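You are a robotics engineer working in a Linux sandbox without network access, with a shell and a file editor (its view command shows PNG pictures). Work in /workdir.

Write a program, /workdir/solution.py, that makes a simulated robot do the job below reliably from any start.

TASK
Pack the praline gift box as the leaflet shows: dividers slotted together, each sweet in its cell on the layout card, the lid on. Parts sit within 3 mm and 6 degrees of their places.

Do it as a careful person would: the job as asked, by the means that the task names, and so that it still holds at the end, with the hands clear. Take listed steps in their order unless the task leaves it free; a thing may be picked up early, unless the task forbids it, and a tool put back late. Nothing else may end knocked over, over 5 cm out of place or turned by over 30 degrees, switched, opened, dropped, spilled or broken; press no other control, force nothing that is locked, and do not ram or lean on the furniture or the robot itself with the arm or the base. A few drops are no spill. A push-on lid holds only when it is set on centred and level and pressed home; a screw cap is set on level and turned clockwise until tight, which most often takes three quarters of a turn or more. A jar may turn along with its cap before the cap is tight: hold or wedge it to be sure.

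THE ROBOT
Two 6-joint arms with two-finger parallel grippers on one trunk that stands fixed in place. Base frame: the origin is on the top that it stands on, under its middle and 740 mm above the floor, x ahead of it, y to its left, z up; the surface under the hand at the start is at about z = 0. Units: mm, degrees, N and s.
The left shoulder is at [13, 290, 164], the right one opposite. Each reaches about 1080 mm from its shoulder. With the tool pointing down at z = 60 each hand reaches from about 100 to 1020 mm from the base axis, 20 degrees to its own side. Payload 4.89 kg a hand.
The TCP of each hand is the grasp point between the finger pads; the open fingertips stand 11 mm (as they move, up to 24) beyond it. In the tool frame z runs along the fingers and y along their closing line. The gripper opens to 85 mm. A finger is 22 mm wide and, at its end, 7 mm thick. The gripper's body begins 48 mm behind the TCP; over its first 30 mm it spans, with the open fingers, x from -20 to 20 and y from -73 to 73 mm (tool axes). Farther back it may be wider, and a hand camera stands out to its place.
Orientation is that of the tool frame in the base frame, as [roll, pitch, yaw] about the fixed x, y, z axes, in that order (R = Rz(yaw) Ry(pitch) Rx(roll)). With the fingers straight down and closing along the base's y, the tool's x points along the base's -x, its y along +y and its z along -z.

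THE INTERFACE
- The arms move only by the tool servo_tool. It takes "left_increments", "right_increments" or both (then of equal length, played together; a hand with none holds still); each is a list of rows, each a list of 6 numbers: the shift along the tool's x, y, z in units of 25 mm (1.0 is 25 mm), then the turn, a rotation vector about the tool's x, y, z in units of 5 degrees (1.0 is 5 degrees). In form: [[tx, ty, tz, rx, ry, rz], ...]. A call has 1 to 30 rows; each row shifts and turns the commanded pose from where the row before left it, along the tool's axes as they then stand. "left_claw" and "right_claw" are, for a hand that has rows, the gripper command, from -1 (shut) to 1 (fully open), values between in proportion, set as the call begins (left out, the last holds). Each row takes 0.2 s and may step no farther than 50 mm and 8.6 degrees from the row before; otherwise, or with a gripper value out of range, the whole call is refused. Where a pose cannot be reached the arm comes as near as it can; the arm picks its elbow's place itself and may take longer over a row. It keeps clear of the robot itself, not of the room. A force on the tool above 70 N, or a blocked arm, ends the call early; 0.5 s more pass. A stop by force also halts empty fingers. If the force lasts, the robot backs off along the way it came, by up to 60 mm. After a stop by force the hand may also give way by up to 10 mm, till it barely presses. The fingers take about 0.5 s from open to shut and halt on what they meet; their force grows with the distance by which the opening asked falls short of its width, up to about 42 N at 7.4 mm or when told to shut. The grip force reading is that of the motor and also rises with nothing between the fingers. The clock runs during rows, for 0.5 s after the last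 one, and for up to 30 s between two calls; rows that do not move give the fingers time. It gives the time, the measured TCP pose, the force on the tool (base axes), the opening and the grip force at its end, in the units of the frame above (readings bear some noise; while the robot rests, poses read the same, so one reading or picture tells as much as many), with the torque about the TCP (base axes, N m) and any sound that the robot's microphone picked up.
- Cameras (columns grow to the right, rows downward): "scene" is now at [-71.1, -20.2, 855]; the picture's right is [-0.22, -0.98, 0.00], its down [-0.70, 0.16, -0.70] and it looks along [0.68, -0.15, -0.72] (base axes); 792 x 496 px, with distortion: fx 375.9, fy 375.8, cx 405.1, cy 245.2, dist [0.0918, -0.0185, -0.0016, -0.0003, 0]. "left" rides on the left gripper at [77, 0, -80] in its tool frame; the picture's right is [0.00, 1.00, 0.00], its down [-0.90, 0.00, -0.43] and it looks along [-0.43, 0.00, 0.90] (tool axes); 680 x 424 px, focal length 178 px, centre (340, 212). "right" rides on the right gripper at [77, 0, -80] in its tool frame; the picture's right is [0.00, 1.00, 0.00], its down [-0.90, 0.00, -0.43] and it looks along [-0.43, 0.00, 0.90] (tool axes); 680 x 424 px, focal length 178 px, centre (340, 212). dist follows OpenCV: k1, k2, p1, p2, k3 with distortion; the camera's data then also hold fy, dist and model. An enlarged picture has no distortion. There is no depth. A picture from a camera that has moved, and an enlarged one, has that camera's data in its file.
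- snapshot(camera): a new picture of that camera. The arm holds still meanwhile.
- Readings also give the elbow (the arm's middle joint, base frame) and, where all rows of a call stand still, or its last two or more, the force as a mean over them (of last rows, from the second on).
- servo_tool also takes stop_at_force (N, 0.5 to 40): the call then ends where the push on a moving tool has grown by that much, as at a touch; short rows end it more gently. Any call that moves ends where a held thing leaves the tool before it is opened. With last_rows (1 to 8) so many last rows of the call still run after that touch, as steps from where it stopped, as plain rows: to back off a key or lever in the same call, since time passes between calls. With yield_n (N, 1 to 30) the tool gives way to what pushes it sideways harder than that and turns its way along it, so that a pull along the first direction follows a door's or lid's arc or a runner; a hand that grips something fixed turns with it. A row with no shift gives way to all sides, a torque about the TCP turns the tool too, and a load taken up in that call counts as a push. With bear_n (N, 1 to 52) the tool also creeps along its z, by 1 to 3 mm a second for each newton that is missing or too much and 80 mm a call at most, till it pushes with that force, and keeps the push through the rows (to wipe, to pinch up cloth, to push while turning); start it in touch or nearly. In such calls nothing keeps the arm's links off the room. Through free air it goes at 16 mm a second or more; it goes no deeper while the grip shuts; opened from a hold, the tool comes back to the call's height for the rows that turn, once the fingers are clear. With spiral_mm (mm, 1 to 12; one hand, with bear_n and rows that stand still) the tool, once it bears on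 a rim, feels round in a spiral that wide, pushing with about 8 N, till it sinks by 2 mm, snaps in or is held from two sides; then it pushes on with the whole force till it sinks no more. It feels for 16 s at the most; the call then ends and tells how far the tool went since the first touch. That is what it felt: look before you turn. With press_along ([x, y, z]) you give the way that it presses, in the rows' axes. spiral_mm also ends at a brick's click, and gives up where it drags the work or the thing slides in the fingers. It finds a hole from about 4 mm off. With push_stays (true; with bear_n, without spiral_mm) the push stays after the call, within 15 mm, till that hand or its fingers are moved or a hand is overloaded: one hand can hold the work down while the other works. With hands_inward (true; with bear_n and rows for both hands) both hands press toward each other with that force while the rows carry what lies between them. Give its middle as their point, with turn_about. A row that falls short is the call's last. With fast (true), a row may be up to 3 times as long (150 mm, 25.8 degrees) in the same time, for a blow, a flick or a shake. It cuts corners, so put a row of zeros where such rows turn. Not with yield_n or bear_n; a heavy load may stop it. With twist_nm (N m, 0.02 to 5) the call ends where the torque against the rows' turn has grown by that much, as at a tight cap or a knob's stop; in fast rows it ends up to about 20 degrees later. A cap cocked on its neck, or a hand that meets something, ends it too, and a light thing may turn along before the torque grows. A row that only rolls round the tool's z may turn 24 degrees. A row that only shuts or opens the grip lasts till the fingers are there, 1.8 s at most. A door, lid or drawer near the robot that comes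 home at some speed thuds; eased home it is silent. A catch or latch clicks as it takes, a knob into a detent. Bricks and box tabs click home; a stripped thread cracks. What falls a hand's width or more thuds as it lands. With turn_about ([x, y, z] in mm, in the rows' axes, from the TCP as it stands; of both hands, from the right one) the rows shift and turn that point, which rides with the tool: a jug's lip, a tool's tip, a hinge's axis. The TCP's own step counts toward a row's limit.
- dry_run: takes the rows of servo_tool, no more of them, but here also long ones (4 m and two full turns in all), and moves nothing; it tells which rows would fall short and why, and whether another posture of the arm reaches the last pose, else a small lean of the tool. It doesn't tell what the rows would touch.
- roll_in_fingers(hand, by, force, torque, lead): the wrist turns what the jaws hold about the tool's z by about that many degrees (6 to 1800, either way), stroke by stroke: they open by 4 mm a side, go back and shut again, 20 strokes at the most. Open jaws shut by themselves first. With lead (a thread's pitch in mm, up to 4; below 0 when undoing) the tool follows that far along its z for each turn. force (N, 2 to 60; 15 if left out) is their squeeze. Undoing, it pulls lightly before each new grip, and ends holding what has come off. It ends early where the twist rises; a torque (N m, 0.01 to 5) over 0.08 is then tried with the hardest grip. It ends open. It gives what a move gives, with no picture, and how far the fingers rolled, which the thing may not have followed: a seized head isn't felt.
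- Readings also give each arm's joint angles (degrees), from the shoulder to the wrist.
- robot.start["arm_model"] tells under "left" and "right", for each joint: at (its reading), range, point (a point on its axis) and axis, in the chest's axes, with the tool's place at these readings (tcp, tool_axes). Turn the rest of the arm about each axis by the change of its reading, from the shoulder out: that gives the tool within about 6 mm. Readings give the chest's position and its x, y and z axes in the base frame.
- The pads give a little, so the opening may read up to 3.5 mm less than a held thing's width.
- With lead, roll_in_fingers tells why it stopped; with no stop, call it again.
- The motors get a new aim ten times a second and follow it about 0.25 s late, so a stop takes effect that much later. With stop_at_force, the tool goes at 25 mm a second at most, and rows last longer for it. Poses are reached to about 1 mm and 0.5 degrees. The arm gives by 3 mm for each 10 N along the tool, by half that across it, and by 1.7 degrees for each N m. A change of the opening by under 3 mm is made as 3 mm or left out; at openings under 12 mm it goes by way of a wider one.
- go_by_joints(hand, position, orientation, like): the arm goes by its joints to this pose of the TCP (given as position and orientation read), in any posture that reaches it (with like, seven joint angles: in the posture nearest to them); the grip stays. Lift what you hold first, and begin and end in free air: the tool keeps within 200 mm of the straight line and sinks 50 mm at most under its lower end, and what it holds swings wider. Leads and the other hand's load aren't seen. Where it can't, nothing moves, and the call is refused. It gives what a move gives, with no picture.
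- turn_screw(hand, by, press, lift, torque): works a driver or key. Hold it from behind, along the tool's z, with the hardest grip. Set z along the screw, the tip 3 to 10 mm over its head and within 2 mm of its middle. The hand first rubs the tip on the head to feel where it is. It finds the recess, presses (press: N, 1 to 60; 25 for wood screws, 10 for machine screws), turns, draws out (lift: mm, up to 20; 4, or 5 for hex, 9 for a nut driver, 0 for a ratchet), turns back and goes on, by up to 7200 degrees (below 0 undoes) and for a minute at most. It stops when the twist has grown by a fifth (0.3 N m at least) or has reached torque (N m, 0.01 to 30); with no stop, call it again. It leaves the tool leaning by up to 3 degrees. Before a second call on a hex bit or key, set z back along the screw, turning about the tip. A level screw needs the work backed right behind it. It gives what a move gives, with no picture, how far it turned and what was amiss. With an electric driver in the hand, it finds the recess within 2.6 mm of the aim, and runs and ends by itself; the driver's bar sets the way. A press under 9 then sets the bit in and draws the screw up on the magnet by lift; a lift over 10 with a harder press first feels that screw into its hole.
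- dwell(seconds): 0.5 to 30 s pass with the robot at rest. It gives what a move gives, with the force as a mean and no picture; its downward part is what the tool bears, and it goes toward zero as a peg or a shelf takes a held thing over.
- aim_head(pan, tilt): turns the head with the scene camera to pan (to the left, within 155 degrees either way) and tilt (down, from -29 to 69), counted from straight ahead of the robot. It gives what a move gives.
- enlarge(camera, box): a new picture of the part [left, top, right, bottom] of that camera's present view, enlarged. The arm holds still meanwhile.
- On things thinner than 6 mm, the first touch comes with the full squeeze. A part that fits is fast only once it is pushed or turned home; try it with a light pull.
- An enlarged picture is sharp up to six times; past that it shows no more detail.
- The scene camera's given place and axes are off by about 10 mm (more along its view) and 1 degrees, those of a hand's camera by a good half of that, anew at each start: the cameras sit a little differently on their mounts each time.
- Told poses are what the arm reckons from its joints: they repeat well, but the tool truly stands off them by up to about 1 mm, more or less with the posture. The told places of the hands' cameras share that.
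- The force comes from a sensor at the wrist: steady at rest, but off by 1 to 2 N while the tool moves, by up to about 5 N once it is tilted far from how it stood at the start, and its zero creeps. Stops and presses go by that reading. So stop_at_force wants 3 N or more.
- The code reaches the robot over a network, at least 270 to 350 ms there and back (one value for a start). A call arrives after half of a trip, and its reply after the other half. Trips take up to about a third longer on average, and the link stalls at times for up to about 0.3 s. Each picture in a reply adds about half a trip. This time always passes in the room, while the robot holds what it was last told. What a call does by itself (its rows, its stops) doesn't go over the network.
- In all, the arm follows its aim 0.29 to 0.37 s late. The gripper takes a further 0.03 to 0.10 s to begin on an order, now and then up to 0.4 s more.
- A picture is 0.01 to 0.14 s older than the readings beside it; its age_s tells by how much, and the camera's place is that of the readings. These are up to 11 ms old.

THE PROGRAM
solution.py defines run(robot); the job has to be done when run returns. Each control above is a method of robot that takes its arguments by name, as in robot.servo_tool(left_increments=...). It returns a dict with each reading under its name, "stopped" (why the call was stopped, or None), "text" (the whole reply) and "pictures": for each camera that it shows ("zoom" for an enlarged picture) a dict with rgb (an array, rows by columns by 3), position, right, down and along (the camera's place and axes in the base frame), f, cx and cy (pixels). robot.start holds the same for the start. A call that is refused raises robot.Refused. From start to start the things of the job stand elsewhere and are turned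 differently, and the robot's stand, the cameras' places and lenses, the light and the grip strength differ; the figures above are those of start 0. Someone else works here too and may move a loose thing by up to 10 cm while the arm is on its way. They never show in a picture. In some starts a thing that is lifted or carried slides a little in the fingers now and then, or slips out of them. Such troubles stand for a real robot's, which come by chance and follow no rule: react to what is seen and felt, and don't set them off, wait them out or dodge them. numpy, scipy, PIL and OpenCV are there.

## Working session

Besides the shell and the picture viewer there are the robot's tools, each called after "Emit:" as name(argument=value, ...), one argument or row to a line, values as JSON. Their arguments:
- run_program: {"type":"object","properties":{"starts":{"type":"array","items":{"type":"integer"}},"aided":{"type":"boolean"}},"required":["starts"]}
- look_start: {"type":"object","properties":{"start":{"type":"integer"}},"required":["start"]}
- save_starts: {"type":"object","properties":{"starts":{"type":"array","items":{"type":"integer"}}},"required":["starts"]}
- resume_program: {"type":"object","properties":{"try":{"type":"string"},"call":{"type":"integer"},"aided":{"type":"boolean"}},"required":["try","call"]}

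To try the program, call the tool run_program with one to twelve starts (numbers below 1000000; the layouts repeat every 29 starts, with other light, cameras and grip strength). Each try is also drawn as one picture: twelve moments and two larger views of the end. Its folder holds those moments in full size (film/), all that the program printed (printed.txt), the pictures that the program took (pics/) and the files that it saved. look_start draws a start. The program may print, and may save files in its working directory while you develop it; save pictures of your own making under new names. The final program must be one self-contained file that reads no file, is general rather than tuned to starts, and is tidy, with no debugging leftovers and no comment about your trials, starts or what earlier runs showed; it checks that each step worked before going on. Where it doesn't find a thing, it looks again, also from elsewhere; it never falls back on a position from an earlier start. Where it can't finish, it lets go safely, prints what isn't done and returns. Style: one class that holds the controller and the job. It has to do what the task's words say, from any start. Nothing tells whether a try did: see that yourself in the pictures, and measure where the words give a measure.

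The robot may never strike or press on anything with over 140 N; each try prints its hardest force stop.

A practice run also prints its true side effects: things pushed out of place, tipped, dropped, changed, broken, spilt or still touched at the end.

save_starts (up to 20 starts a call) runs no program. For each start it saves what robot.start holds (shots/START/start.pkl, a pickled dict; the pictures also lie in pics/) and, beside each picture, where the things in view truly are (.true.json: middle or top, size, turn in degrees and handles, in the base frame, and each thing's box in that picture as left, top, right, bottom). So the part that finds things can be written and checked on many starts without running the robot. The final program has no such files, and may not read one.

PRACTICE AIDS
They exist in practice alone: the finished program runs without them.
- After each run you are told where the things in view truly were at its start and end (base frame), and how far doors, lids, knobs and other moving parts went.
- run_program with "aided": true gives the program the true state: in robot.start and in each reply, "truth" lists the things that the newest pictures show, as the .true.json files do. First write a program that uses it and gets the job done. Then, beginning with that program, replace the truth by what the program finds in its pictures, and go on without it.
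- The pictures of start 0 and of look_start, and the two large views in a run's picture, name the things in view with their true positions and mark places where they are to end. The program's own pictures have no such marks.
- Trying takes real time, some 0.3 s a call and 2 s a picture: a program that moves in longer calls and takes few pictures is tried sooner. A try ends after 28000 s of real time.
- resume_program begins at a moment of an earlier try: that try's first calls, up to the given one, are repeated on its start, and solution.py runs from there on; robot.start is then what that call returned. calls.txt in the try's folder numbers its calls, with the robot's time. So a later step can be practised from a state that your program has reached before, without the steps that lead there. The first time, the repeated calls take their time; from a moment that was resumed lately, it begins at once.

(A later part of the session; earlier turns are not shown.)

View /workdir/dev/a.png

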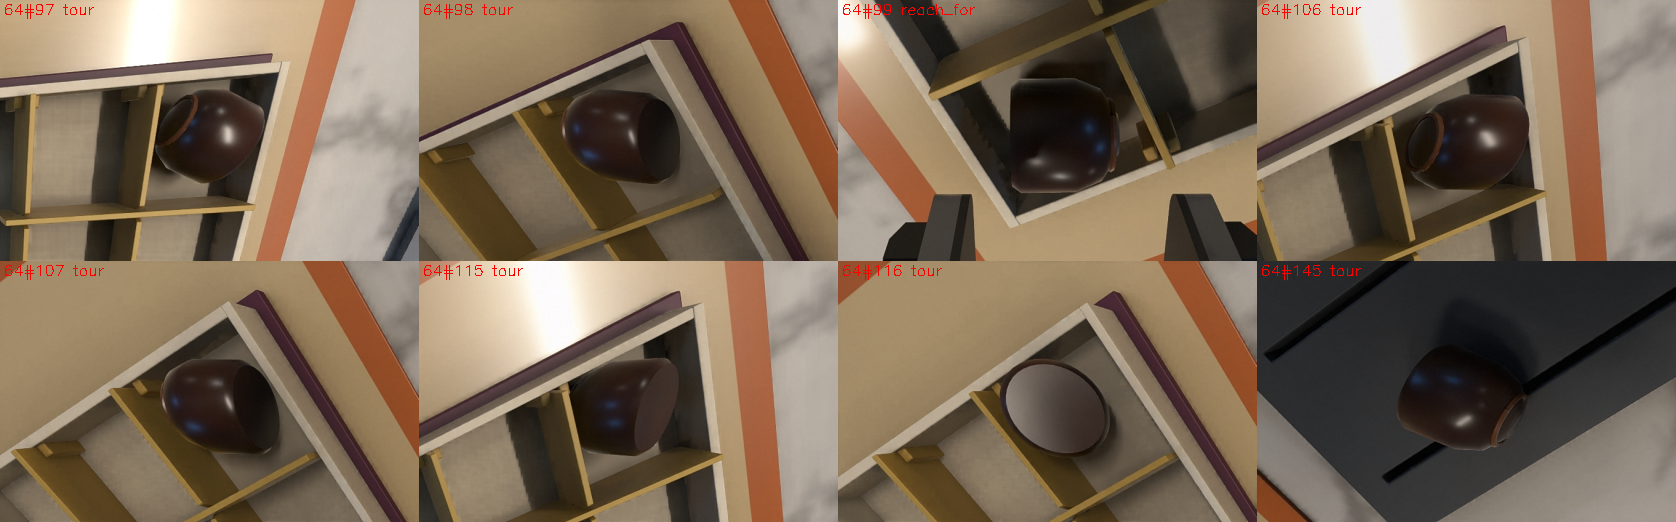

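```bash
cd /workdir; wc -l src/*.py; cat src/d_job.py
```

```text
   198 src/a_geom.py
   133 src/b_fallen.py
   368 src/b_vision.py
   201 src/c_models.py
   864 src/d_job.py
   122 src/z_dev.py
  1886 total


# ---------------------------------------------------------------- the job

ROW_UNITS = np.array([25, 25, 25, 5, 5, 5])
ROOM = 25               # what the arm should keep from everything
LEAST_ROOM = 6          # and what it must
ABOVE_ALL = 300         # a height that clears the leaflet and the card wherever they stand
LOOKOUT = 400
SWEET_SQUEEZE = 4.2     # how far under a sweet's width the fingers are asked to shut
FIRM_PUSH = 13
EDGE_GRIP = 19          # an opening that holds a divider by its edges without bending it
CELL_GAP = 25           # the widest opening with which the fingers fit into a cell
UPRIGHT = 12            # up to this slant a thing counts as standing
TRIES = 12
UNCALIBRATED = (16, 16, 12, 3)      # how far off in x, y, z and yaw the box may seem before calibration


class Trouble(Exception):
    """A step that didn't work."""


class Packer:
    """Finds the parts, packs them in the leaflet's order and checks each step."""

    def __init__(self, robot):
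        self.robot, self.state = robot, robot.start
        self.hand = self.aim = self.held = None
        self.mount = np.eye(4)      # from the camera's told pose to its true one
        self.bias = np.eye(4)       # from the tool's pose as it reads to the pose that goes with the camera's
        self.table = 0
        self.idle_arm = np.zeros((0, 3))
        self.random = np.random.default_rng(0)
        self.mat, self.board, self.rack = the_mat(), the_board(), the_rack()
        self.box, self.lid = the_box(), the_lid()
        self.leaflet, self.card, self.bar, self.pralines = the_leaflet(), the_card(), the_bar(), the_pralines()
        self.dividers = [divider(True, flat(0, y, FLOOR)) for y in GUIDES]
        self.dividers += [divider(False, flat(x, SHORT_MIDDLE, FLOOR, 90)) for x in CROSSINGS]
        self.bar.place = flat(0, BAR_ROW, FLOOR)
        self.to_pack = [*self.dividers, *self.pralines, self.bar, self.lid]
        self.packed = []

    # ------------------------------------------------------------ what is known

    def known(self, *but):
        things = [self.mat, self.board, self.rack, self.box, self.leaflet, self.card, *self.to_pack]
        return [thing for thing in things if thing.pose is not None and thing not in but]

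    def boxed(self, thing):
        return (abs(apply(inv(self.box.pose), thing.pose[:3, 3])[:2]) < 60).all()

    def contents(self, thing):
        """What lies in the thing, which is nothing unless it is the box."""
        loose = [other for other in self.known(self.held, self.lid) if other in self.to_pack]
        return [other for other in loose if thing is self.box and self.boxed(other)]

    def bodies(self, *but):
        return [(thing.looks, self.pose() @ thing.in_hand if thing is self.held else thing.pose)
                for thing in self.known(*but)]

    def points(self, things):
        return np.vstack([np.zeros((0, 3))] + [apply(thing.pose, thing.body) for thing in things])

    def obstacles(self, *but):
        """Points on the other arm, and on the things that stand high enough to meet this one."""
        tall = [thing for thing in self.known(self.held, *but) if self.points([thing])[:, 2].max() > 45]
        return np.vstack([self.points(tall), self.idle_arm])

    def everything(self, *but):
        """Points on all that a hand may meet when it leans close over the table."""
        return np.vstack([self.points(self.known(*but)), self.idle_arm])

    def relief_without(self, thing, centre, reach):
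        return relief(self.bodies(thing), centre, reach, self.table)

    def goal(self, thing):
        """The thing's place in the box, the way round that takes the least turning."""
        place = self.box.pose @ thing.place
        turned = yaw_of(thing.pose) - yaw_of(place)
        return place @ flat(0, 0, 0, turned - (wrap(turned, thing.symmetry) if thing.symmetry else 0))

    # ------------------------------------------------------------ moving

    def use(self, hand):
        self.hand = hand
        self.aim = self.pose()

    def reading(self, name):
        return self.state[f'{self.hand}_{name}']

    def pose(self):
        rotation = Rotation.from_euler('xyz', self.reading('orientation'), degrees=True)
        return frame(self.reading('position'), rotation.as_matrix()) @ self.bias

    def follow(self, poses, gap=None, **options):
        """Leads the tool through the poses, and tells why it stopped short if it did."""
        rows = [(offset(a, b) / ROW_UNITS).tolist() for a, b in zip([self.aim, *poses], poses)]
        if gap is not None:
            options[f'{self.hand}_claw'] = float(np.clip(2 * gap / FULL_GAP - 1, -1, 1))
        for first in range(0, len(rows), 30):
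            batch = rows[first:first + 30]
            self.state = self.robot.servo_tool(**{f'{self.hand}_increments': batch}, **options)
            reached = poses[first + len(batch) - 1]
            error = offset(reached, self.pose())
            if self.state['stopped'] or abs(error).max() > 6:
                self.aim = self.pose()
                return self.state['stopped'] or 'the arm fell short'
            self.aim = reached @ twist(0.4 * error)
        return None

    def move(self, poses, **options):
        stopped = self.follow(poses, **options)
        if stopped:
            raise Trouble(stopped)

    def go(self, goal, pace=40, **options):
        self.move(sweep(self.hand, self.aim, goal, pace), **options)

    def rise(self, height, pace=20):
        self.go(raised(self.aim, height), pace)

    def lower(self, depth, pace, force=5):
        """Goes straight down by the depth, or until the tool touches; tells how far it came."""
        start = self.pose()[2, 3]
        self.follow(sweep(self.hand, self.aim, raised(self.aim, -depth), pace), stop_at_force=force)
        return start - self.pose()[2, 3]

    def grip(self, gap):
        self.follow([self.aim] * 3, gap)

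    def settle(self, goal, tolerance):
        """Brings the tool to the goal more closely than one move does, by coming back to it until it is there."""
        self.go(goal, 15)
        for attempt in range(40):
            if (abs(offset(goal, self.pose())) < np.array(tolerance) * (1 + attempt / 40)).all():
                return
            aside = raised(goal, 6) @ twist(self.random.uniform(-1, 1, 6) * [4, 4, 1, 1.5, 1.5, 1.5])
            self.move([aside, aside, goal])

    def underside(self, pose):
        """The height of the lowest point of the fingers and of what they hold."""
        lowest = apply(pose @ self.held.in_hand, self.held.body)[:, 2].min() if self.held else np.inf
        return min(lowest, fingertips(pose))

    def headroom(self, poses):
        """The height that the fingers and what they hold need, to pass over everything along the poses."""
        if self.leaflet.pose is None or self.card.pose is None:
            return ABOVE_ALL
        width = 15 + max(self.reading('finger_gap') / 2 + 20, self.held.radius + 10 if self.held else 0)
        tips = np.array(poses)[:, :2] @ [0, 0, FINGERTIP, 1]
        points = self.points(self.known(self.held))
        return points[KDTree(tips).query(points[:, :2])[0] < width, 2].max(initial=20) + 14

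    def way_to(self, goal):
        """The lowest way to the goal on which the arm stays clear, and the room that it leaves."""
        obstacles, best = self.obstacles(), None
        wanted = min(ROOM, *clearance(self.hand, [self.aim, goal], obstacles)) - 3
        least = self.headroom([self.aim, *sweep(self.hand, self.aim, goal, 15)])
        for extra in (0, 40, 90, 150, 240):
            ends = [raised(pose, max(0, least + extra - self.underside(pose))) for pose in (self.aim, goal)]
            stops = [self.aim, *ends, goal]
            poses = [pose for start, end in zip(stops, stops[1:]) if abs(offset(start, end)).max() > 0.01
                     for pose in sweep(self.hand, start, end, 25 if self.held else 45)] or [goal]
            way = Bag(poses=poses, room=clearance(self.hand, poses, obstacles).min())
            if best is None or way.room > best.room:
                best = way
            if way.room >= wanted:
                break
        return best

    def travel(self, goal, gap=None):
        way = self.way_to(goal)
        if way.room < 0:
            raise Trouble('the arm has no clear way')
        self.move(way.poses, gap=gap)

    # ------------------------------------------------------------ looking

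    def picture(self, points, margin):
        """A picture from the hand camera, enlarged to the points and a margin round them."""
        whole = view_of(self.robot.start['pictures'][self.hand])
        corners = points + margin * np.array(list(product((-1, 1), (-1, 1), (0,))))[:, None]
        pixels = project(whole, corners, self.pose() @ CAMERA @ self.mount)
        low, high = pixels.min((0, 1)).clip(0, whole.size), pixels.max((0, 1)).clip(0, whole.size)
        half = np.maximum(high - low, whole.size / 6) / 2
        middle = ((low + high) / 2).clip(half, whole.size - half)
        box = np.r_[middle - half, middle + half].astype(int).tolist()
        return self.robot.enlarge(camera=self.hand, box=box)['pictures']['zoom']

    def look(self, points, margin=10):
        """A view of the points; from here on the tool's pose is counted from where the camera was."""
        view = view_of(self.picture(points, margin), self.mount)
        change = inv(self.pose()) @ view.told @ inv(CAMERA)
        self.bias, self.aim = self.bias @ change, self.aim @ change
        view.fingers = [(gripper(self.reading('finger_gap')), self.pose())]
        return view

    def stand_over(self, point, distance, yaw=None, tilt=0, gap=None):
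        """Brings the camera to this distance from the point, as near to the given yaw and tilt as is clear."""
        yaw = yaw_of(self.aim) if yaw is None else yaw
        eye = (CAMERA @ self.mount)[:3, 3]
        options = np.array(list(product(range(-180, 180, 15), range(-50, 51, 10), (1, 0.85))))
        poses = np.array([flat(*point, yaw + spin) @ POINT_DOWN @ frame(rotation=turn([0, lean, 0]))
                          @ frame(-eye - share * distance * UP) for spin, lean, share in options])
        room = clearance(self.hand, poses, self.obstacles())
        costs = abs(options - [0, tilt, 1]) @ [0.2, 1.5, 100] + 5 * (ROOM - room).clip(0)
        for k in np.argsort(costs)[:200]:
            if room[k] > LEAST_ROOM and self.underside(poses[k]) >= self.headroom([poses[k]]):
                way = self.way_to(poses[k])
                if way.room > 0:
                    return self.move(way.poses, gap=gap)
        raise Trouble('there is no clear place to look from')

    # ------------------------------------------------------------ finding and measuring

    def candidates(self, view, thing, centre, reach, count):
        centre = np.r_[centre[:2], self.table + thing.foot]
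        if thing is self.box:
            return search_rim(view, thing, centre, reach, self.bodies(thing, *self.contents(thing)))
        rivals = self.known(thing, self.mat, self.board, self.rack, self.box) if thing in self.to_pack else ()
        return search(view, thing, centre, reach, self.points(rivals), self.bodies(thing), count)

    def recognise(self, view, thing, centre):
        """Notes the thing's pose if the view shows it close to the centre; the box keeps its way round."""
        found = self.candidates(view, thing, centre, 4 * thing.step, 3)[0]
        if found.likeness > thing.sure:
            turned = yaw_of(thing.pose) - yaw_of(found.pose) if thing is self.box and thing.pose is not None else 0
            self.shift(thing, found.pose @ flat(0, 0, 0, 180 * round(turned / 180)))
        return found.likeness > thing.sure

    def spot(self, view, thing, centre, reach):
        """Searches the view for the thing, and checks the likeliest places in enlarged pictures."""
        return any(self.recognise(self.look(apply(found.pose, thing.body), 20), thing, found.pose[:3, 3])
                   for found in self.candidates(view, thing, centre, reach, 8)[:3] if found.likeness > thing.sure - 0.2)

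    def find(self, things, centre, reach, distance):
        """Searches for the things round the centre, from one standpoint after another."""
        missing = list(things)
        facing = yaw_of(self.box.pose if self.box.pose is not None else self.mat.pose) - 90
        for x, y, spin in ((0, 0, 0), (0, 0, 180), (0, 1, 0), (0, -1, 0), (0, 1, 180), (0, -1, 180),
                           (1, 0, 90), (-1, 0, -90), (0, 2.5, 30), (0, -2.5, -30)):
            point = apply(flat(*centre[:2], 0, facing), np.array([x, y, 0]) * min(reach, 200))
            try:
                self.stand_over(point, distance, facing + spin, gap=None if self.held else FULL_GAP)
            except Trouble:
                continue
            view = self.look(point[None], reach + 30)
            missing = [thing for thing in missing if not self.spot(view, thing, point, reach)]
            if not missing:
                return
        raise Trouble('could not find the ' + ', the '.join(thing.name for thing in missing))

    def measure(self, thing, views, spans=(9, 9, 4)):
        """Fits the thing's pose to the views, and tells whether they bear it out.

        One view tells its place; two tell its height as well, and the slant of all but a sweet.
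        """
        moves = [X, Y] + [YAW] * (thing.period > 1)
        spans = spans and spans[:len(moves)]
        if len(views) > 1:
            moves += [Z] if thing.soft else [PITCH, Z, ROLL]
        method = triangulate if len(views) > 1 else fit
        yaws = (0, 90) if thing is self.lid and len(views) > 1 else (0,)
        result = max((method(views, thing.parts, thing.pose @ flat(0, 0, 0, yaw), np.array(moves), spans,
                             self.bodies(thing), thing.ground) for yaw in yaws), key=lambda result: result.support)
        seen = result.support > (0.45 if spans else 0.3)
        if seen:
            self.shift(thing, result.pose)
        return seen

    def shift(self, thing, pose):
        """Notes a thing's new pose; what is in the box goes along with it."""
        for content in self.contents(thing):
            content.pose = pose @ inv(thing.pose) @ content.pose
        thing.pose = pose

    def inspect(self, thing, spin=0):
        """Views of the thing: one from straight above, or one from either side of it."""
        views = []
        yaw = yaw_of(self.aim) + wrap(yaw_of(thing.pose) - yaw_of(self.aim), thing.period)
        for aside in thing.standpoints:
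            self.stand_over(apply(flat(*thing.pose[:3, 3], yaw), (0, aside, thing.height / 2)),
                            160 + 0.7 * thing.radius, yaw + spin, gap=None if self.held else 50)
            views.append(self.look(self.points([self.box if self.boxed(thing) else thing]), 20))
< truncated lines 293-599 >
... + (0 if drop else 3), 1, 6)
        if thing in self.dividers and 2 < left < 9:
            left -= self.lower(left + 3, 1, FIRM_PUSH)
        if left > 3:
            self.rise(depth - left, 4)
            if thing in self.dividers and left > 17:
                raise Trouble(f'the {thing.name} has slid in the fingers')
            return False
        thing.pose, thing.fallen = goal, False
        self.release(thing.width + (5 if thing.soft else 13))
        return True

    def release(self, gap):
        self.held = None
        self.grip(gap)
        self.follow(sweep(self.hand, self.aim, raised(self.aim, 30), 10))

    def check_box_beside_lid(self, height):
        """Measures the box with the held lid drawn aside, as it hides the box once it is over it."""
        tool = raised(self.goal(self.lid), height) @ inv(self.lid.in_hand)
        self.travel(frame(-45 * unit(tool[:3, 0] * [1, 1, 0])) @ tool)
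        if not self.measure(self.box, [self.look(self.points([self.box]))], (3, 3, 2)):
            self.locate(self.box)

    def place(self, thing):
        entry = 23 if thing in self.dividers else 29
        for _ in range(3):
            if thing is self.lid:
                self.check_box_beside_lid(entry + 10)
            tool = self.goal(thing) @ inv(thing.in_hand)
            self.travel(raised(tool, entry))
            drop = self.box.pose[2, 3] + DIVIDER_TOP + 1 - fingertips(tool) if thing.soft else 0
            if not self.align(thing, entry):
                self.locate(self.box)
            elif self.set_down(thing, self.goal(thing), drop):
                return
        raise Trouble(f'the {thing.name} did not go all the way down')

    def in_place(self, thing):
        error = offset(self.goal(thing), thing.pose)
        return norm(error[:2]) < 2.5 and abs(error[2]) < 3 and abs(error[5]) < 5 and slant(thing.pose) < 4

    # ------------------------------------------------------------ setting up what has fallen

    def plan_rescue(self, thing):
        """The grip on a thing that lies anyhow from which it can be stood nearest to upright, if there is any."""
        middle, obstacles, plans = apply(thing.pose, thing.patches.middle), self.everything(thing), []
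        height = self.relief_without(thing, middle, 130)
        shifts = (0, -0.3, 0.3, -0.6, 0.6, -0.85, 0.85) if thing.radius > 20 else (0,)
        for axis, width in closing_axes(thing):
            closing = thing.pose[:3, :3] @ axis
            if abs(closing[2]) > 0.7:
                continue
            tilt = turn(np.degrees(np.arcsin(closing[2])) * unit(np.cross(UP, closing)))
            squared = about(middle, tilt[None])[0] @ thing.pose        # as the pads will turn it
            spread = max(np.ptp(apply(thing.pose, thing.core) @ unit(closing * [1, 1, 0])), width)
            for shift, lean, spare in product(shifts, range(LEANS[0], LEANS[1] + 1, 5), (12, 4)):
                tool = hold(0, 0, 0, bearing(closing) - 90, lean)
                tool[:3, 3] = middle + shift * thing.radius * squared[:3, 0] - (FINGERTIP - 3) * tool[:3, 2]
                tool = raised(tool, max(sunk(fingers(spread + spare), tool[None], height).max() + 0.7, 0))
                in_hand = inv(tool) @ squared
                sure = bite(thing, in_hand, 1.5)
                if sure.share > 0 and sure.narrowing < min(3.5, width):
                    rank = min([stance.rank for stance in stances(thing, in_hand)], default=np.inf)
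                    plans.append(Bag(tool=tool, in_hand=in_hand, opening=spread + spare,
                                     width=width - bite(thing, in_hand).narrowing,
                                     worth=10 * np.log(sure.share) + 0.5 * spare - 15 * abs(shift) - 0.1 * abs(lean)
                                     - 100 * rank))
        return self.best_plan(plans, obstacles)

    def best_plan(self, plans, obstacles):
        """The plan of most worth among those whose tool pose the arm can take."""
        plans = [plan for plan in plans if plan.worth > -np.inf]
        rooms = clearance(self.hand, [plan.tool for plan in plans], obstacles) if plans else []
        for plan, room in zip(plans, rooms):
            plan.worth += min(room, ROOM) if room > LEAST_ROOM else -np.inf
        for plan in sorted(plans, key=lambda plan: -plan.worth)[:30]:
            if plan.worth > -np.inf and self.way_to(plan.tool).room > 0:
                return plan
        return None

    def take_by_edges(self, thing):
        """Takes a divider that lies flat by its long edges, if there is room for that."""
        height, plans = self.relief_without(thing, thing.pose[:3, 3], 130), []
        downward = frame(rotation=turn([90 * np.sign(thing.pose[2, 1]), 0, 0]))
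        for shift, yaw in product(np.arange(-0.9, 1, 0.15), (0, 180)):
            tool = (thing.pose @ frame(thing.patches.middle + shift * thing.radius * X[:3]) @ downward
                    @ flat(0, 0, 1 - FINGERTIP, yaw))
            if sunk(fingers(CELL_GAP), tool[None], height).max() < 1.8:
                plans.append(Bag(tool=tool, worth=-30 * abs(shift) - 0.01 * abs(offset(self.aim, tool)[5])))
        plan = self.best_plan(plans, self.everything(thing))
        if plan:
            self.reach_for(thing, inv(thing.pose) @ plan.tool, CELL_GAP)
            self.move([raised(self.pose(), -1)] * 3)
            self.grip(EDGE_GRIP)
            self.lift(thing, inv(plan.tool) @ thing.pose)
            self.topple(thing)
        return plan

    def topple(self, thing):
        """Points the hand upward and opens it a little, so that the divider falls flat on the lower finger."""
        outward, plans = bearing(self.aim[:3, 3] - shoulder(self.hand)), []
        for z, spin, roll in product(range(260, 500, 60), range(-60, 61, 20), (90, 270)):
            tool = flat(*self.aim[:2, 3], z, outward + spin) @ frame(rotation=turn([0, 75, 0])) @ flat(0, 0, 0, roll)
            if (tool @ thing.in_hand)[2, 2] > 0:
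                plans.append(Bag(tool=tool, worth=-0.05 * (z + abs(spin))))
        plan = self.best_plan(plans, self.obstacles())
        if not plan or not self.holding(thing):
            raise Trouble(f'could not turn the {thing.name} up')
        self.travel(plan.tool)
        self.follow([self.aim] * 5, EDGE_GRIP + 5)
        self.grip(0)
        fall = turn(90 * np.cross(UP, thing.in_hand[:3, 2]))
        thing.in_hand = frame((thing.in_hand[0, 3], 0, FINGERTIP - 0.5), fall @ thing.in_hand[:3, :3])

    def take_from_cell(self, thing):
        """Centres a praline in its cell by a pinch over the dividers, and then takes it as deep as the fingers fit."""
        local = inv(self.box.pose) @ thing.pose
        middle = apply(local, thing.patches.middle)
        cell = min(CELLS, key=lambda cell: norm(middle[:2] - cell))
        if thing not in self.pralines or abs(middle[:2] - cell).max() > 10 or middle[2] > DIVIDER_TOP:
            return None
        plans = []
        for yaw in range(0, 360, 90):
            tool = hold(*cell, DIVIDER_TOP + 0.7, yaw)
            worth = abs((middle[:2] - cell) @ tool[:2, 1]) - 30 * abs(local[:3, 2] @ tool[:3, 1])
            plans.append(Bag(tool=self.box.pose @ tool, worth=worth))
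        plan = self.best_plan(plans, self.obstacles())
        if plan:
            self.reach_for(thing, inv(thing.pose) @ plan.tool, 44)
            across = plan.tool[:3, 1]
            thing.pose = frame(across * ((plan.tool[:3, 3] - apply(thing.pose, thing.patches.middle)) @ across)) @ thing.pose
            for deeper in (False, True):
                if deeper and not self.holding(thing):
                    self.grip(CELL_GAP)
                    self.lower(5, 1, 3)
                in_hand = inv(self.pose()) @ thing.pose
                if not (deeper and self.holding(thing)):
                    width = thing.width - bite(thing, in_hand).narrowing
                    self.squeeze(thing, min(width, CELL_GAP) if deeper else width)
            self.lift(thing, in_hand)
        return plan

    def rake(self, thing):
        """Draws a thing that the fingers can't get round towards the open, with their shut tips pressed on it."""
        middle, points = apply(thing.pose, thing.patches.middle), apply(thing.pose, thing.core[:300])
        height = self.relief_without(thing, middle, 150)
        points[:, 2] = np.maximum(points[:, 2], height(points)) + 2
        best = Bag(cost=np.inf)
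        for heading in yaw_of(self.box.pose) + np.arange(0, 360, 30):
            shifts = np.array([frame(turn([0, 0, heading]) @ [far, 0, 0]) for far in range(3, 46, 3)])
            blocked = np.maximum.accumulate((sunk(points, shifts, height) > 0).mean(1) > 0.01)
            ground = sunk(widened(points * [1, 1, 0], 14), shifts, height)
            uneven = (abs(ground - np.median(ground, axis=1)[:, None]) > 3.5).mean(1)
            costs = uneven + blocked + 0.001 * np.arange(len(shifts))
            if costs.min() < best.cost:
                best = Bag(cost=costs.min(), shift=shifts[costs.argmin()])
        plans = []
        for spot, yaw in product(points[:100], yaw_of(thing.pose) + np.arange(0, 360, 90)):
            under = norm(points[:, :2] - spot[:2], axis=1) < 6
            tool = hold(*spot[:2], points[under, 2].max() - 2, yaw)
            if sunk(fingers(0), np.array([tool, best.shift @ tool]), height).max() < 0:
                plans.append(Bag(tool=tool, worth=-norm((spot - middle)[:2]) - 0.01 * abs(offset(self.aim, tool)[5])))
        plan = self.best_plan(plans, self.obstacles())
        if not plan:
            raise Trouble(f'could not get at the {thing.name}')
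        self.travel(raised(plan.tool, 12), 0)
        self.look(self.points([thing]))
        self.drag(plan.tool, best.shift @ plan.tool, 3)
        thing.pose = best.shift @ thing.pose

    def set_up(self, thing):
        """Brings a thing that lies anyhow or is hemmed in one step nearer to standing upright in the open."""
        thing.fallen = True
        if not thing.soft and abs(thing.pose[2, 1]) > 0.7:
            plan = self.take_by_edges(thing)
        elif plan := self.plan_rescue(thing):
            self.reach_for(thing, inv(thing.pose) @ plan.tool, plan.opening)
            self.squeeze(thing, plan.width)
            self.lift(thing, plan.in_hand)
        else:
            plan = self.take_from_cell(thing)
        if plan:
            self.let_go()
        else:
            self.rake(thing)

    def resting_place(self, thing):
        """The tool's pose that stands the held thing on a free spot nearby, where it can be taken again."""
        height = self.relief_without(thing, self.box.pose[:3, 3], 400)
        grid = np.array(list(product(range(-105, 106, 15), repeat=2)))
        spots = np.array([surface.pose @ flat(x, y, surface.height, yaw) for surface in (self.mat, self.board, self.rack)
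                          for x, y in grid for yaw in range(0, 360, 30)])
        for stance, margin in product(stances(thing, thing.in_hand), (26, 16, 4)):
            standing = stance.tool @ thing.in_hand
            foot = apply(standing, thing.core[:80]) * [1, 1, 0]
            flat_spots = spots[abs(sunk(foot, spots, height)).max(1) < 0.8]
            free = flat_spots[sunk(widened(foot, margin), flat_spots, height).max(1, initial=0) < 0.8]
            free = free[np.argsort(norm((free[:, :3, 3] - self.aim[:3, 3])[:, :2], axis=1))[:1000]]
            if thing.soft and slant(standing) > 45:
                next_grips = [hold(0, 0, 2, bearing(standing[:, 2]) + 180 * (lean > 0), lean) for lean in (-30, 60)]
            else:
                next_grips = [hold(0, 0, 10, yaw) for yaw in (0, 180)]
            if len(free):
                again = np.max([clearance(self.hand, free @ grip, self.everything(thing)) for grip in next_grips], 0)
                turns = [norm(offset(self.aim, tool) * [0.1, 0.1, 0.1, 0.05, 0.05, 0.05]) for tool in free @ stance.tool]
                plans = [Bag(tool=raised(spot @ stance.tool, 6), worth=min(room, ROOM) - turned)
                         for spot, room, turned in zip(free, again, turns) if room > LEAST_ROOM]
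                if plan := self.best_plan(plans, self.everything(thing)):
                    return plan.tool
        return None

    def let_go(self):
        """Puts down what the hand still holds, and draws the hand up. A divider is pressed square as it lands."""
        thing = self.held
        if thing is None:
            return self.release(self.reading('finger_gap') + 10)
        tool = self.resting_place(thing) if self.holding(thing) else None
        if tool is not None:
            self.follow(self.way_to(raised(tool, 6)).poses)
        if self.holding(thing):
            self.lower(self.underside(self.aim) - self.table + 3, 1, FIRM_PUSH if thing in self.dividers else 4)
        thing.pose, thing.fallen = self.pose() @ thing.in_hand, thing is not self.lid
        if not self.holding(thing):
            thing.pose = flat(*thing.pose[:2, 3], self.table + thing.foot, yaw_of(thing.pose))
        self.release(self.reading('finger_gap') + (12 if thing.soft else 26))

    # ------------------------------------------------------------ packing

    def pack(self, thing):
        for _ in range(TRIES):
            try:
                views = self.locate(thing)
                if self.in_place(thing):
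                    self.packed.append(thing)
                    return
                grip = self.best_grip(thing)
                if thing is self.lid and grip.room < 1.5 * LEAST_ROOM:
                    self.draw_in_lid()
                elif thing is self.lid or grip.clear and slant(thing.pose) < UPRIGHT:
                    self.pick(thing, views)
                    self.place(thing)
                else:
                    self.set_up(thing)
            except Trouble as trouble:
                print(f'Trying again: {trouble}.')
                thing.fallen = thing is not self.lid
                self.let_go()
        raise Trouble(f'the {thing.name} would not go into its place')

    def check_contents(self):
        """Looks over all that is packed, and sees again to whatever seems out of place."""
        views = self.locate(self.box)
        for thing in list(self.packed):
            if not (self.measure(thing, views, (3, 3, 2)) and self.in_place(thing)):
                self.packed.remove(thing)
                self.pack(thing)

    def run(self):
        try:
            self.survey()
            for thing in self.to_pack[:-1]:
                self.pack(thing)
            self.check_contents()
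            self.pack(self.lid)
            self.rise(80)
            print('The box is packed and its lid is on.')
        except (Trouble, self.robot.Refused) as trouble:
            left = ', '.join(thing.name for thing in self.to_pack if thing not in self.packed)
            print(f'Gave up: {trouble}. Not packed: {left}.')


def run(robot):
    Packer(robot).run()
```

```bash
cd /workdir; sed -n 285,600p src/d_job.py
```

```text
        return views

    def tour(self, point, reach):
        """Views of what lies within reach of the point, from as many of four sides as are clear."""
        views, yaw = [], yaw_of(self.aim)
        for spin, aside in ((0, -110), (0, 110), (90, 110), (90, -110)):
            try:
                self.stand_over(apply(flat(*point, yaw + spin), (0, aside, 0)), 170, yaw + spin, gap=FULL_GAP)
            except Trouble:
                continue
            views.append(self.look(point[None], reach))
        return views

    def find_fallen(self, thing):
        """Searches for a thing that may lie anyhow, round where it was last and then farther out."""
        last, others = np.r_[apply(thing.pose, thing.patches.middle)[:2], self.table + 10], self.bodies(thing)
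        height = self.relief_without(thing, last, 400)
        toward_box = bearing(self.box.pose[:3, 3] - last)
        for distance, heading in [(0, 0), *product([190], (0, 60, -60, 120, -120, 180))]:
            point = apply(flat(*last, toward_box + heading), (distance, 0, 0))
            for reach, margin in ((120, 0), (12, thing.radius)):
                views = self.tour(point, reach + margin)
                found = search_anyhow(views, thing, point, reach, others, height) if len(views) > 1 else None
                if not found or found.likeness < 0.08:
                    break
                point = apply(found.pose, thing.patches.middle)
            else:
                found = way_round(views, thing, found.pose, others, height)
                if found.support > 0.4:
                    thing.pose = level(found.pose) if thing.soft and slant(found.pose) < 6 else found.pose
                    return views
        raise Trouble(f'could not find the {thing.name} again')

    def locate(self, thing):
        """Measures the thing, and searches for it if it is no longer where it was."""
        if thing.fallen:
            views = self.find_fallen(thing)
            if slant(thing.pose) > 6 or not self.boxed(thing):
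                return views
        for attempt in range(4):
            views = self.inspect(thing, 60 * attempt)
            if thing in self.contents(self.box) and not self.measure(self.box, views[:1], (3, 3, 2)):
                self.locate(self.box)
                continue
            seen = attempt or self.boxed(thing) or any(self.recognise(view, thing, thing.pose[:3, 3]) for view in views)
            if seen and self.measure(thing, views):
                return views
            self.find([thing], thing.pose[:3, 3], 130, 300)
        raise Trouble(f'could not measure the {thing.name}')

    def face(self, thing, views, yaws, spans=None):
        """Turns a thing's pose by that one of the yaws at which the views show its key parts."""
        supports = np.zeros(len(yaws))
        for (k, yaw), view in product(enumerate(yaws), views):
            pose = thing.pose @ flat(0, 0, 0, yaw)
            if spans:
                pose = fit([view], thing.parts, pose, np.array([X, Y, Z, YAW]), spans, (), thing.ground).pose
            supports[k] += fit([view], thing.key, pose, np.array([X, Y]), None, [(thing.parts, pose)], GOLD).support
        thing.pose = thing.pose @ flat(0, 0, 0, yaws[supports.argmax()])
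        return supports

    def find_mat(self):
        """Searches all cameras' pictures for the mat, with the hands high up at one lookout after another."""
        for hand in SIDES:
            self.use(hand)
            self.rise(max(LOOKOUT - self.underside(self.aim), 0), 45)
        for x, y in ((520, 330), (420, 520), (560, 140), (300, 300)):
            found = []
            for hand, side in SIDES.items():
                self.use(hand)
                self.travel(hold(x, -side * y, LOOKOUT, 180), FULL_GAP)
            for camera in (*SIDES, 'scene'):
                view = view_of(self.robot.snapshot(camera=camera)['pictures'][camera])
                found += search(view, self.mat, np.array([550., 0, 0]), 700)
            best = max(found, key=lambda candidate: candidate.likeness)
            if best.likeness > self.mat.sure:
                self.mat.pose = best.pose
                return
        raise Trouble('could not find the mat')

    def choose_hand(self):
        """The hand on the mat's side does the job, and the other waits out of its way."""
        worker, idle = sorted(SIDES, key=lambda hand: norm(shoulder(hand) - self.mat.pose[:3, 3]))
        self.use(idle)
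        self.travel(hold(420, -560 * SIDES[idle], LOOKOUT, 180))
        self.idle_arm = upper_arm(idle, self.pose())
        self.use(worker)

    def calibrate(self):
        """Finds how the hand camera truly sits, from views of the box from several sides."""
        box, views = self.box, []
        ahead = bearing(box.pose[:3, 3] - shoulder(self.hand))
        for aside, spin, tilt, distance in ((0, 90, 0, 200), (90, 180, 0, 190), (-90, 180, 0, 190),
                                            (0, 180, 20, 260), (0, 270, 0, 190), (0, 215, -20, 200)):
            self.stand_over(apply(box.pose, (aside, 0, 10)), distance, ahead + spin, tilt, FULL_GAP)
            views.append(self.look(self.points([box]), 16))
        self.face(box, views[:1], (0, 90, 180, 270), UNCALIBRATED)
        for spans in (UNCALIBRATED, (2, 2)):
            outlines = []
            for view in views:
                view.pose = view.told @ self.mount
                rough = fit([view], box.parts, box.pose, np.array([X, Y, Z, YAW]), spans, (), box.ground)
                outlines += fit([view], box.parts, rough.pose, np.eye(6), None, (), box.ground).outlines
            weights = np.concatenate([edges.weight for edges in outlines])
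            for scale in (20, 2, 0.4):
                x = solve(lambda x: np.concatenate([
                    misfit(edges, box.pose @ twist(x[6:]), edges.view.told @ self.mount @ twist(x[:6]))
                    for edges in outlines]), weights, 12, scale)
                self.mount, box.pose = self.mount @ twist(x[:6]), box.pose @ twist(x[6:])
        for view in views:
            view.pose = view.told @ self.mount
        box.pose = level(box.pose)
        self.table = box.pose[2, 3] - MAT_TOP
        return all(self.measure(box, [view], None) for view in views[::-1])

    def read_card(self):
        """Gives each praline the cell in which the card shows its colour, and sorts them row by row."""
        discs = apply(self.card.pose @ SHEET, DISCS)
        for spin in (-90, 90, -45, 45, 0):
            self.stand_over(apply(self.card.pose, (0, -140, 0)), 340, yaw_of(self.card.pose) - 90 + spin)
            view = self.look(discs, 25)
            if in_sight(view, discs, self.bodies(self.card)).all():
                break
        else:
            raise Trouble('could not read the layout card')
        seen = sample(cv2.blur(view.shades, (15, 15)), project(view, discs)[None])[0]
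        printed = shades([LAYOUT[praline.name] for praline in self.pralines])
        costs = norm((seen - seen.mean(0))[:, None] - (printed - printed.mean(0)), axis=2)
        self.pralines = [self.pralines[k] for k in linear_sum_assignment(costs)[1]]
        for praline, cell in zip(self.pralines, CELLS):
            praline.place = flat(*cell, FLOOR)
        self.to_pack = [*self.dividers, *self.pralines, self.bar, self.lid]

    def measure_surfaces(self):
        """Measures the mat, the rack and the board, which lies under the sweets and in line with the mat."""
        sweets = self.points([*self.pralines, self.bar])
        self.board.pose = flat(*np.mean([sweets.min(0), sweets.max(0)], 0)[:2], self.table, yaw_of(self.mat.pose))
        for surface in (self.board, self.mat, self.rack):
            for spin in (-90, 90, 0):
                self.stand_over(surface.pose[:3, 3], 300, yaw_of(self.box.pose) + spin)
                if self.measure(surface, [self.look(self.points([surface]), 50)], (45, 45, 4)):
                    break

    def survey(self):
        self.find_mat()
        self.choose_hand()
        self.find([self.box], self.mat.pose[:3, 3], 110, 420)
        view = self.look(self.points([self.box]), 25)
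        self.measure(self.box, [view], (12, 12, 5))
        self.face(self.box, [view], (0, 90, 180, 270), UNCALIBRATED)
        middle = self.box.pose[:3, 3]
        self.find([self.leaflet, self.card], middle, 600, 420)
        for _ in range(3):
            if self.calibrate():
                break
            self.mount = np.eye(4)
            self.find([self.box], middle, 130, 300)
        else:
            raise Trouble('could not calibrate the hand camera')
        self.mat.pose[2, 3] = self.table
        self.find([self.leaflet, self.card, self.mat, self.rack, self.lid], middle, 560, 380)
        brightest = self.pralines[:3]
        self.find(brightest, middle, 340, 380)
        among_sweets = np.median([praline.pose[:3, 3] for praline in brightest], axis=0)
        self.read_card()
        for praline in brightest:
            praline.pose = None
        self.find([*self.pralines, self.bar], among_sweets, 150, 280)
        self.measure_surfaces()
        self.find(self.dividers[::-1], self.rack.pose[:3, 3], 90, 240)

    # ------------------------------------------------------------ picking and placing

    def opening(self, thing):
        return thing.width + (12 if thing.soft else 18)

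    def best_grip(self, thing):
        """The tool's pose in the thing's frame that leaves most room at both ends, for the arm and the fingers."""
        options, grips = grips_of(thing)
        poses = np.array([raised(end, lift) @ grips for end in (thing.pose, self.goal(thing)) for lift in (0, 45)])
        room = np.min([clearance(self.hand, each, self.obstacles(thing)) for each in poses], axis=0)
        height = self.relief_without(thing, thing.pose[:3, 3], 100)
        free = sum(sunk(fingers(self.opening(thing), margin), poses[0], height).max(1) < 0 for margin in (0, 2, 4, 6))
        worth = (np.minimum(room, ROOM) + 5 * free - 0.02 * abs(posture(self.hand, poses[0]).roll)
                 - abs(options) @ [0.15, 0, 0, 0.4] - 100 * (room < LEAST_ROOM) - 100 * (free == 0))
        best = worth.argmax()
        return Bag(pose=grips[best], room=room[best], clear=free[best] > 0 and room[best] >= LEAST_ROOM)

    def slides(self):
        """Ways to slide the lid by a spot near its rim, each with the pose in which the lid trails after it."""
        lid, others = self.lid, self.points(self.known(self.lid))
        others = others[others[:, 2] < lid.height]

        def overlap(pose):
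            return (LID_HALF - abs(apply(inv(pose), others)[:, :2])).min(1).max()

        spots = [np.r_[(LID_HALF - 11) * side, LID_TOP] for side in product((-1, 0, 1), repeat=2)]
        spots.sort(key=lambda spot: norm(apply(lid.pose, spot) - shoulder(self.hand)))
        allowed = max(overlap(lid.pose), 0) + 2
        for spot, heading in product(spots[:3], range(0, 360, 15)):
            pose, start, step = lid.pose, apply(lid.pose, spot), turn([0, 0, heading]) @ [15, 0, 0]
            for end in start + np.arange(1, 10)[:, None] * step:
                swing = np.degrees(np.cross(pose[:3, :3] @ spot, step)[2] / LID_TRAIL ** 2)
                pose = flat(*end, yaw_of(pose) + swing) @ frame(-spot)
                if overlap(pose) > allowed:
                    break
                yield Bag(start=start, end=end, pose=pose)

    def plan_slide(self):
        """The tool's first and last pose for the slide that brings the lid's bow best within reach."""
        obstacles, grips = self.obstacles(self.lid), grips_of(self.lid)[1]
        slides, best = list(self.slides()), Bag(worth=-np.inf)
        for slide in slides:
            room = clearance(self.hand, slide.pose @ grips[::2], obstacles).max()
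            slide.worth = min(room, ROOM + 10) - 0.05 * norm(slide.end - slide.start)
        for slide in sorted(slides, key=lambda slide: -slide.worth)[:60]:
            outward = bearing(slide.start - shoulder(self.hand))
            tools = np.array([press(outward + spin, lean) for spin in range(-40, 41, 10) for lean in range(20, 51, 5)])
            room = np.min([clearance(self.hand, frame(point) @ tools, obstacles)
                           for point in np.linspace(slide.start, slide.end, 4)], axis=0)
            slide.worth += 3 * min(room.max() - 2 * LEAST_ROOM, 0)
            if room.max() > 0 and slide.worth > best.worth:
                best, tool = slide, tools[room.argmax()]
        if best.worth == -np.inf:
            raise Trouble('the lid is out of reach')
        return frame(best.start) @ tool, frame(best.end) @ tool, best.pose

    def draw_in_lid(self):
        """Slides a lid that lies out of reach towards the arm, with the shut fingertips pressed on its top."""
        first, last, pose = self.plan_slide()
        self.travel(raised(first, 25), 0)
        if not self.measure(self.lid, [self.look(self.points([self.lid]))], None):
            raise Trouble('the lid has moved')
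        self.drag(first, last, 4)
        self.lid.pose = pose

    def drag(self, first, last, force):
        """Sets the shut fingertips down at the first pose, and draws them to the last while they press."""
        self.go(raised(first, 7), 10)
        self.lower(11, 1, 3)
        way = sweep(self.hand, self.aim, frame((last - first)[:3, 3]) @ self.aim, 5)
        self.follow([self.aim] * 3 + way, bear_n=force, press_along=(-self.aim[2, :3]).tolist())
        self.aim = self.pose()
        self.rise(30, 10)

    def holding(self, thing):
        return self.reading('finger_gap') > 0.6 * thing.width and self.reading('grip_force') > (2.5 if thing.soft else 1)

    def reach_for(self, thing, grip, opening):
        """Brings the open fingers down round the thing, to the grip's pose in its frame."""
        over = self.points([thing])[:, 2].max() + 18 - fingertips(thing.pose @ grip)
        self.travel(raised(thing.pose @ grip, over), opening)
        view = self.look(self.points([thing]))
        if slant(thing.pose) < UPRIGHT and not self.measure(thing, [view], None):
            raise Trouble(f'the {thing.name} has moved')
        self.settle(raised(thing.pose @ grip, over - 12), (1, 0.4, 1, 9, 9, 0.5))
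        depth = self.pose()[2, 3] - (thing.pose @ grip)[2, 3]
        if self.lower(depth, 3) < depth - 2:
            raise Trouble(f'the fingers met something over the {thing.name}')

    def squeeze(self, thing, width):
        self.grip(width - SWEET_SQUEEZE if thing.soft else 0)

    def lift(self, thing, in_hand):
        if not self.holding(thing):
            raise Trouble(f'the fingers missed the {thing.name}')
        thing.in_hand, self.held = in_hand, thing
        self.rise(12, 4)

    def pick(self, thing, views):
        if thing.key and not thing.fallen and self.face(thing, views, (0, 180)).max() < 0.4:
            raise Trouble(f'could not see the notches of the {thing.name}')
        grip = self.best_grip(thing)
        if not grip.clear:
            raise Trouble(f'the {thing.name} is out of reach')
        self.reach_for(thing, grip.pose, self.opening(thing))
        self.squeeze(thing, thing.width)
        self.lift(thing, inv(grip.pose @ twist(offset(thing.pose @ grip.pose, self.pose()) * (X + Z + PITCH))))

    def measure_held(self, view):
        """Notes how the held thing now sits in the fingers."""
        thing, tool = self.held, self.pose()
        if not self.holding(thing):
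            raise Trouble(f'the {thing.name} slipped out')
        moves, spans = (np.eye(6), (5, 1.5)) if thing is self.lid else (Y[None], None)
        result = fit([view], moved(thing.in_hand, thing.parts), tool, moves, spans, self.bodies(thing), CREAM)
        if result.support > 0.45:
            thing.in_hand = inv(tool) @ result.pose @ thing.in_hand

    def align(self, thing, height):
        """Brings the held thing to the height over its place, until a picture shows it there."""
        leeway = np.array([0.7, 0.7, 1.5, 9, 9, 9] if thing.soft else [0.5, 0.4, 1.5, 9, 9, 0.3])
        for attempt in range(8):
            view = self.look(self.points([self.box]))
            if thing is not self.lid and not self.measure(self.box, [view], (3, 3, 2)):
                return False
            self.measure_held(view)
            tool = raised(self.goal(thing), height) @ inv(thing.in_hand)
            if (abs(offset(tool, self.pose())) < leeway * (1 + attempt / 8)).all():
                break
            self.settle(tool, 0.8 * leeway)
        return True

    def set_down(self, thing, goal, drop=0):
        """Lowers the held thing to the goal, or to the drop height over it, and lets go if it came that far."""
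        depth = (self.pose() @ thing.in_hand - goal)[2, 3] - drop
        left = depth - self.lower(depth + (0 if drop else 3), 1, 6)
        if thing in self.dividers and 2 < left < 9:
            left -= self.lower(left + 3, 1, FIRM_PUSH)
        if left > 3:
            self.rise(depth - left, 4)
            if thing in self.dividers and left > 17:
                raise Trouble(f'the {thing.name} has slid in the fingers')
            return False
        thing.pose, thing.fallen = goal, False
        self.release(thing.width + (5 if thing.soft else 13))
```

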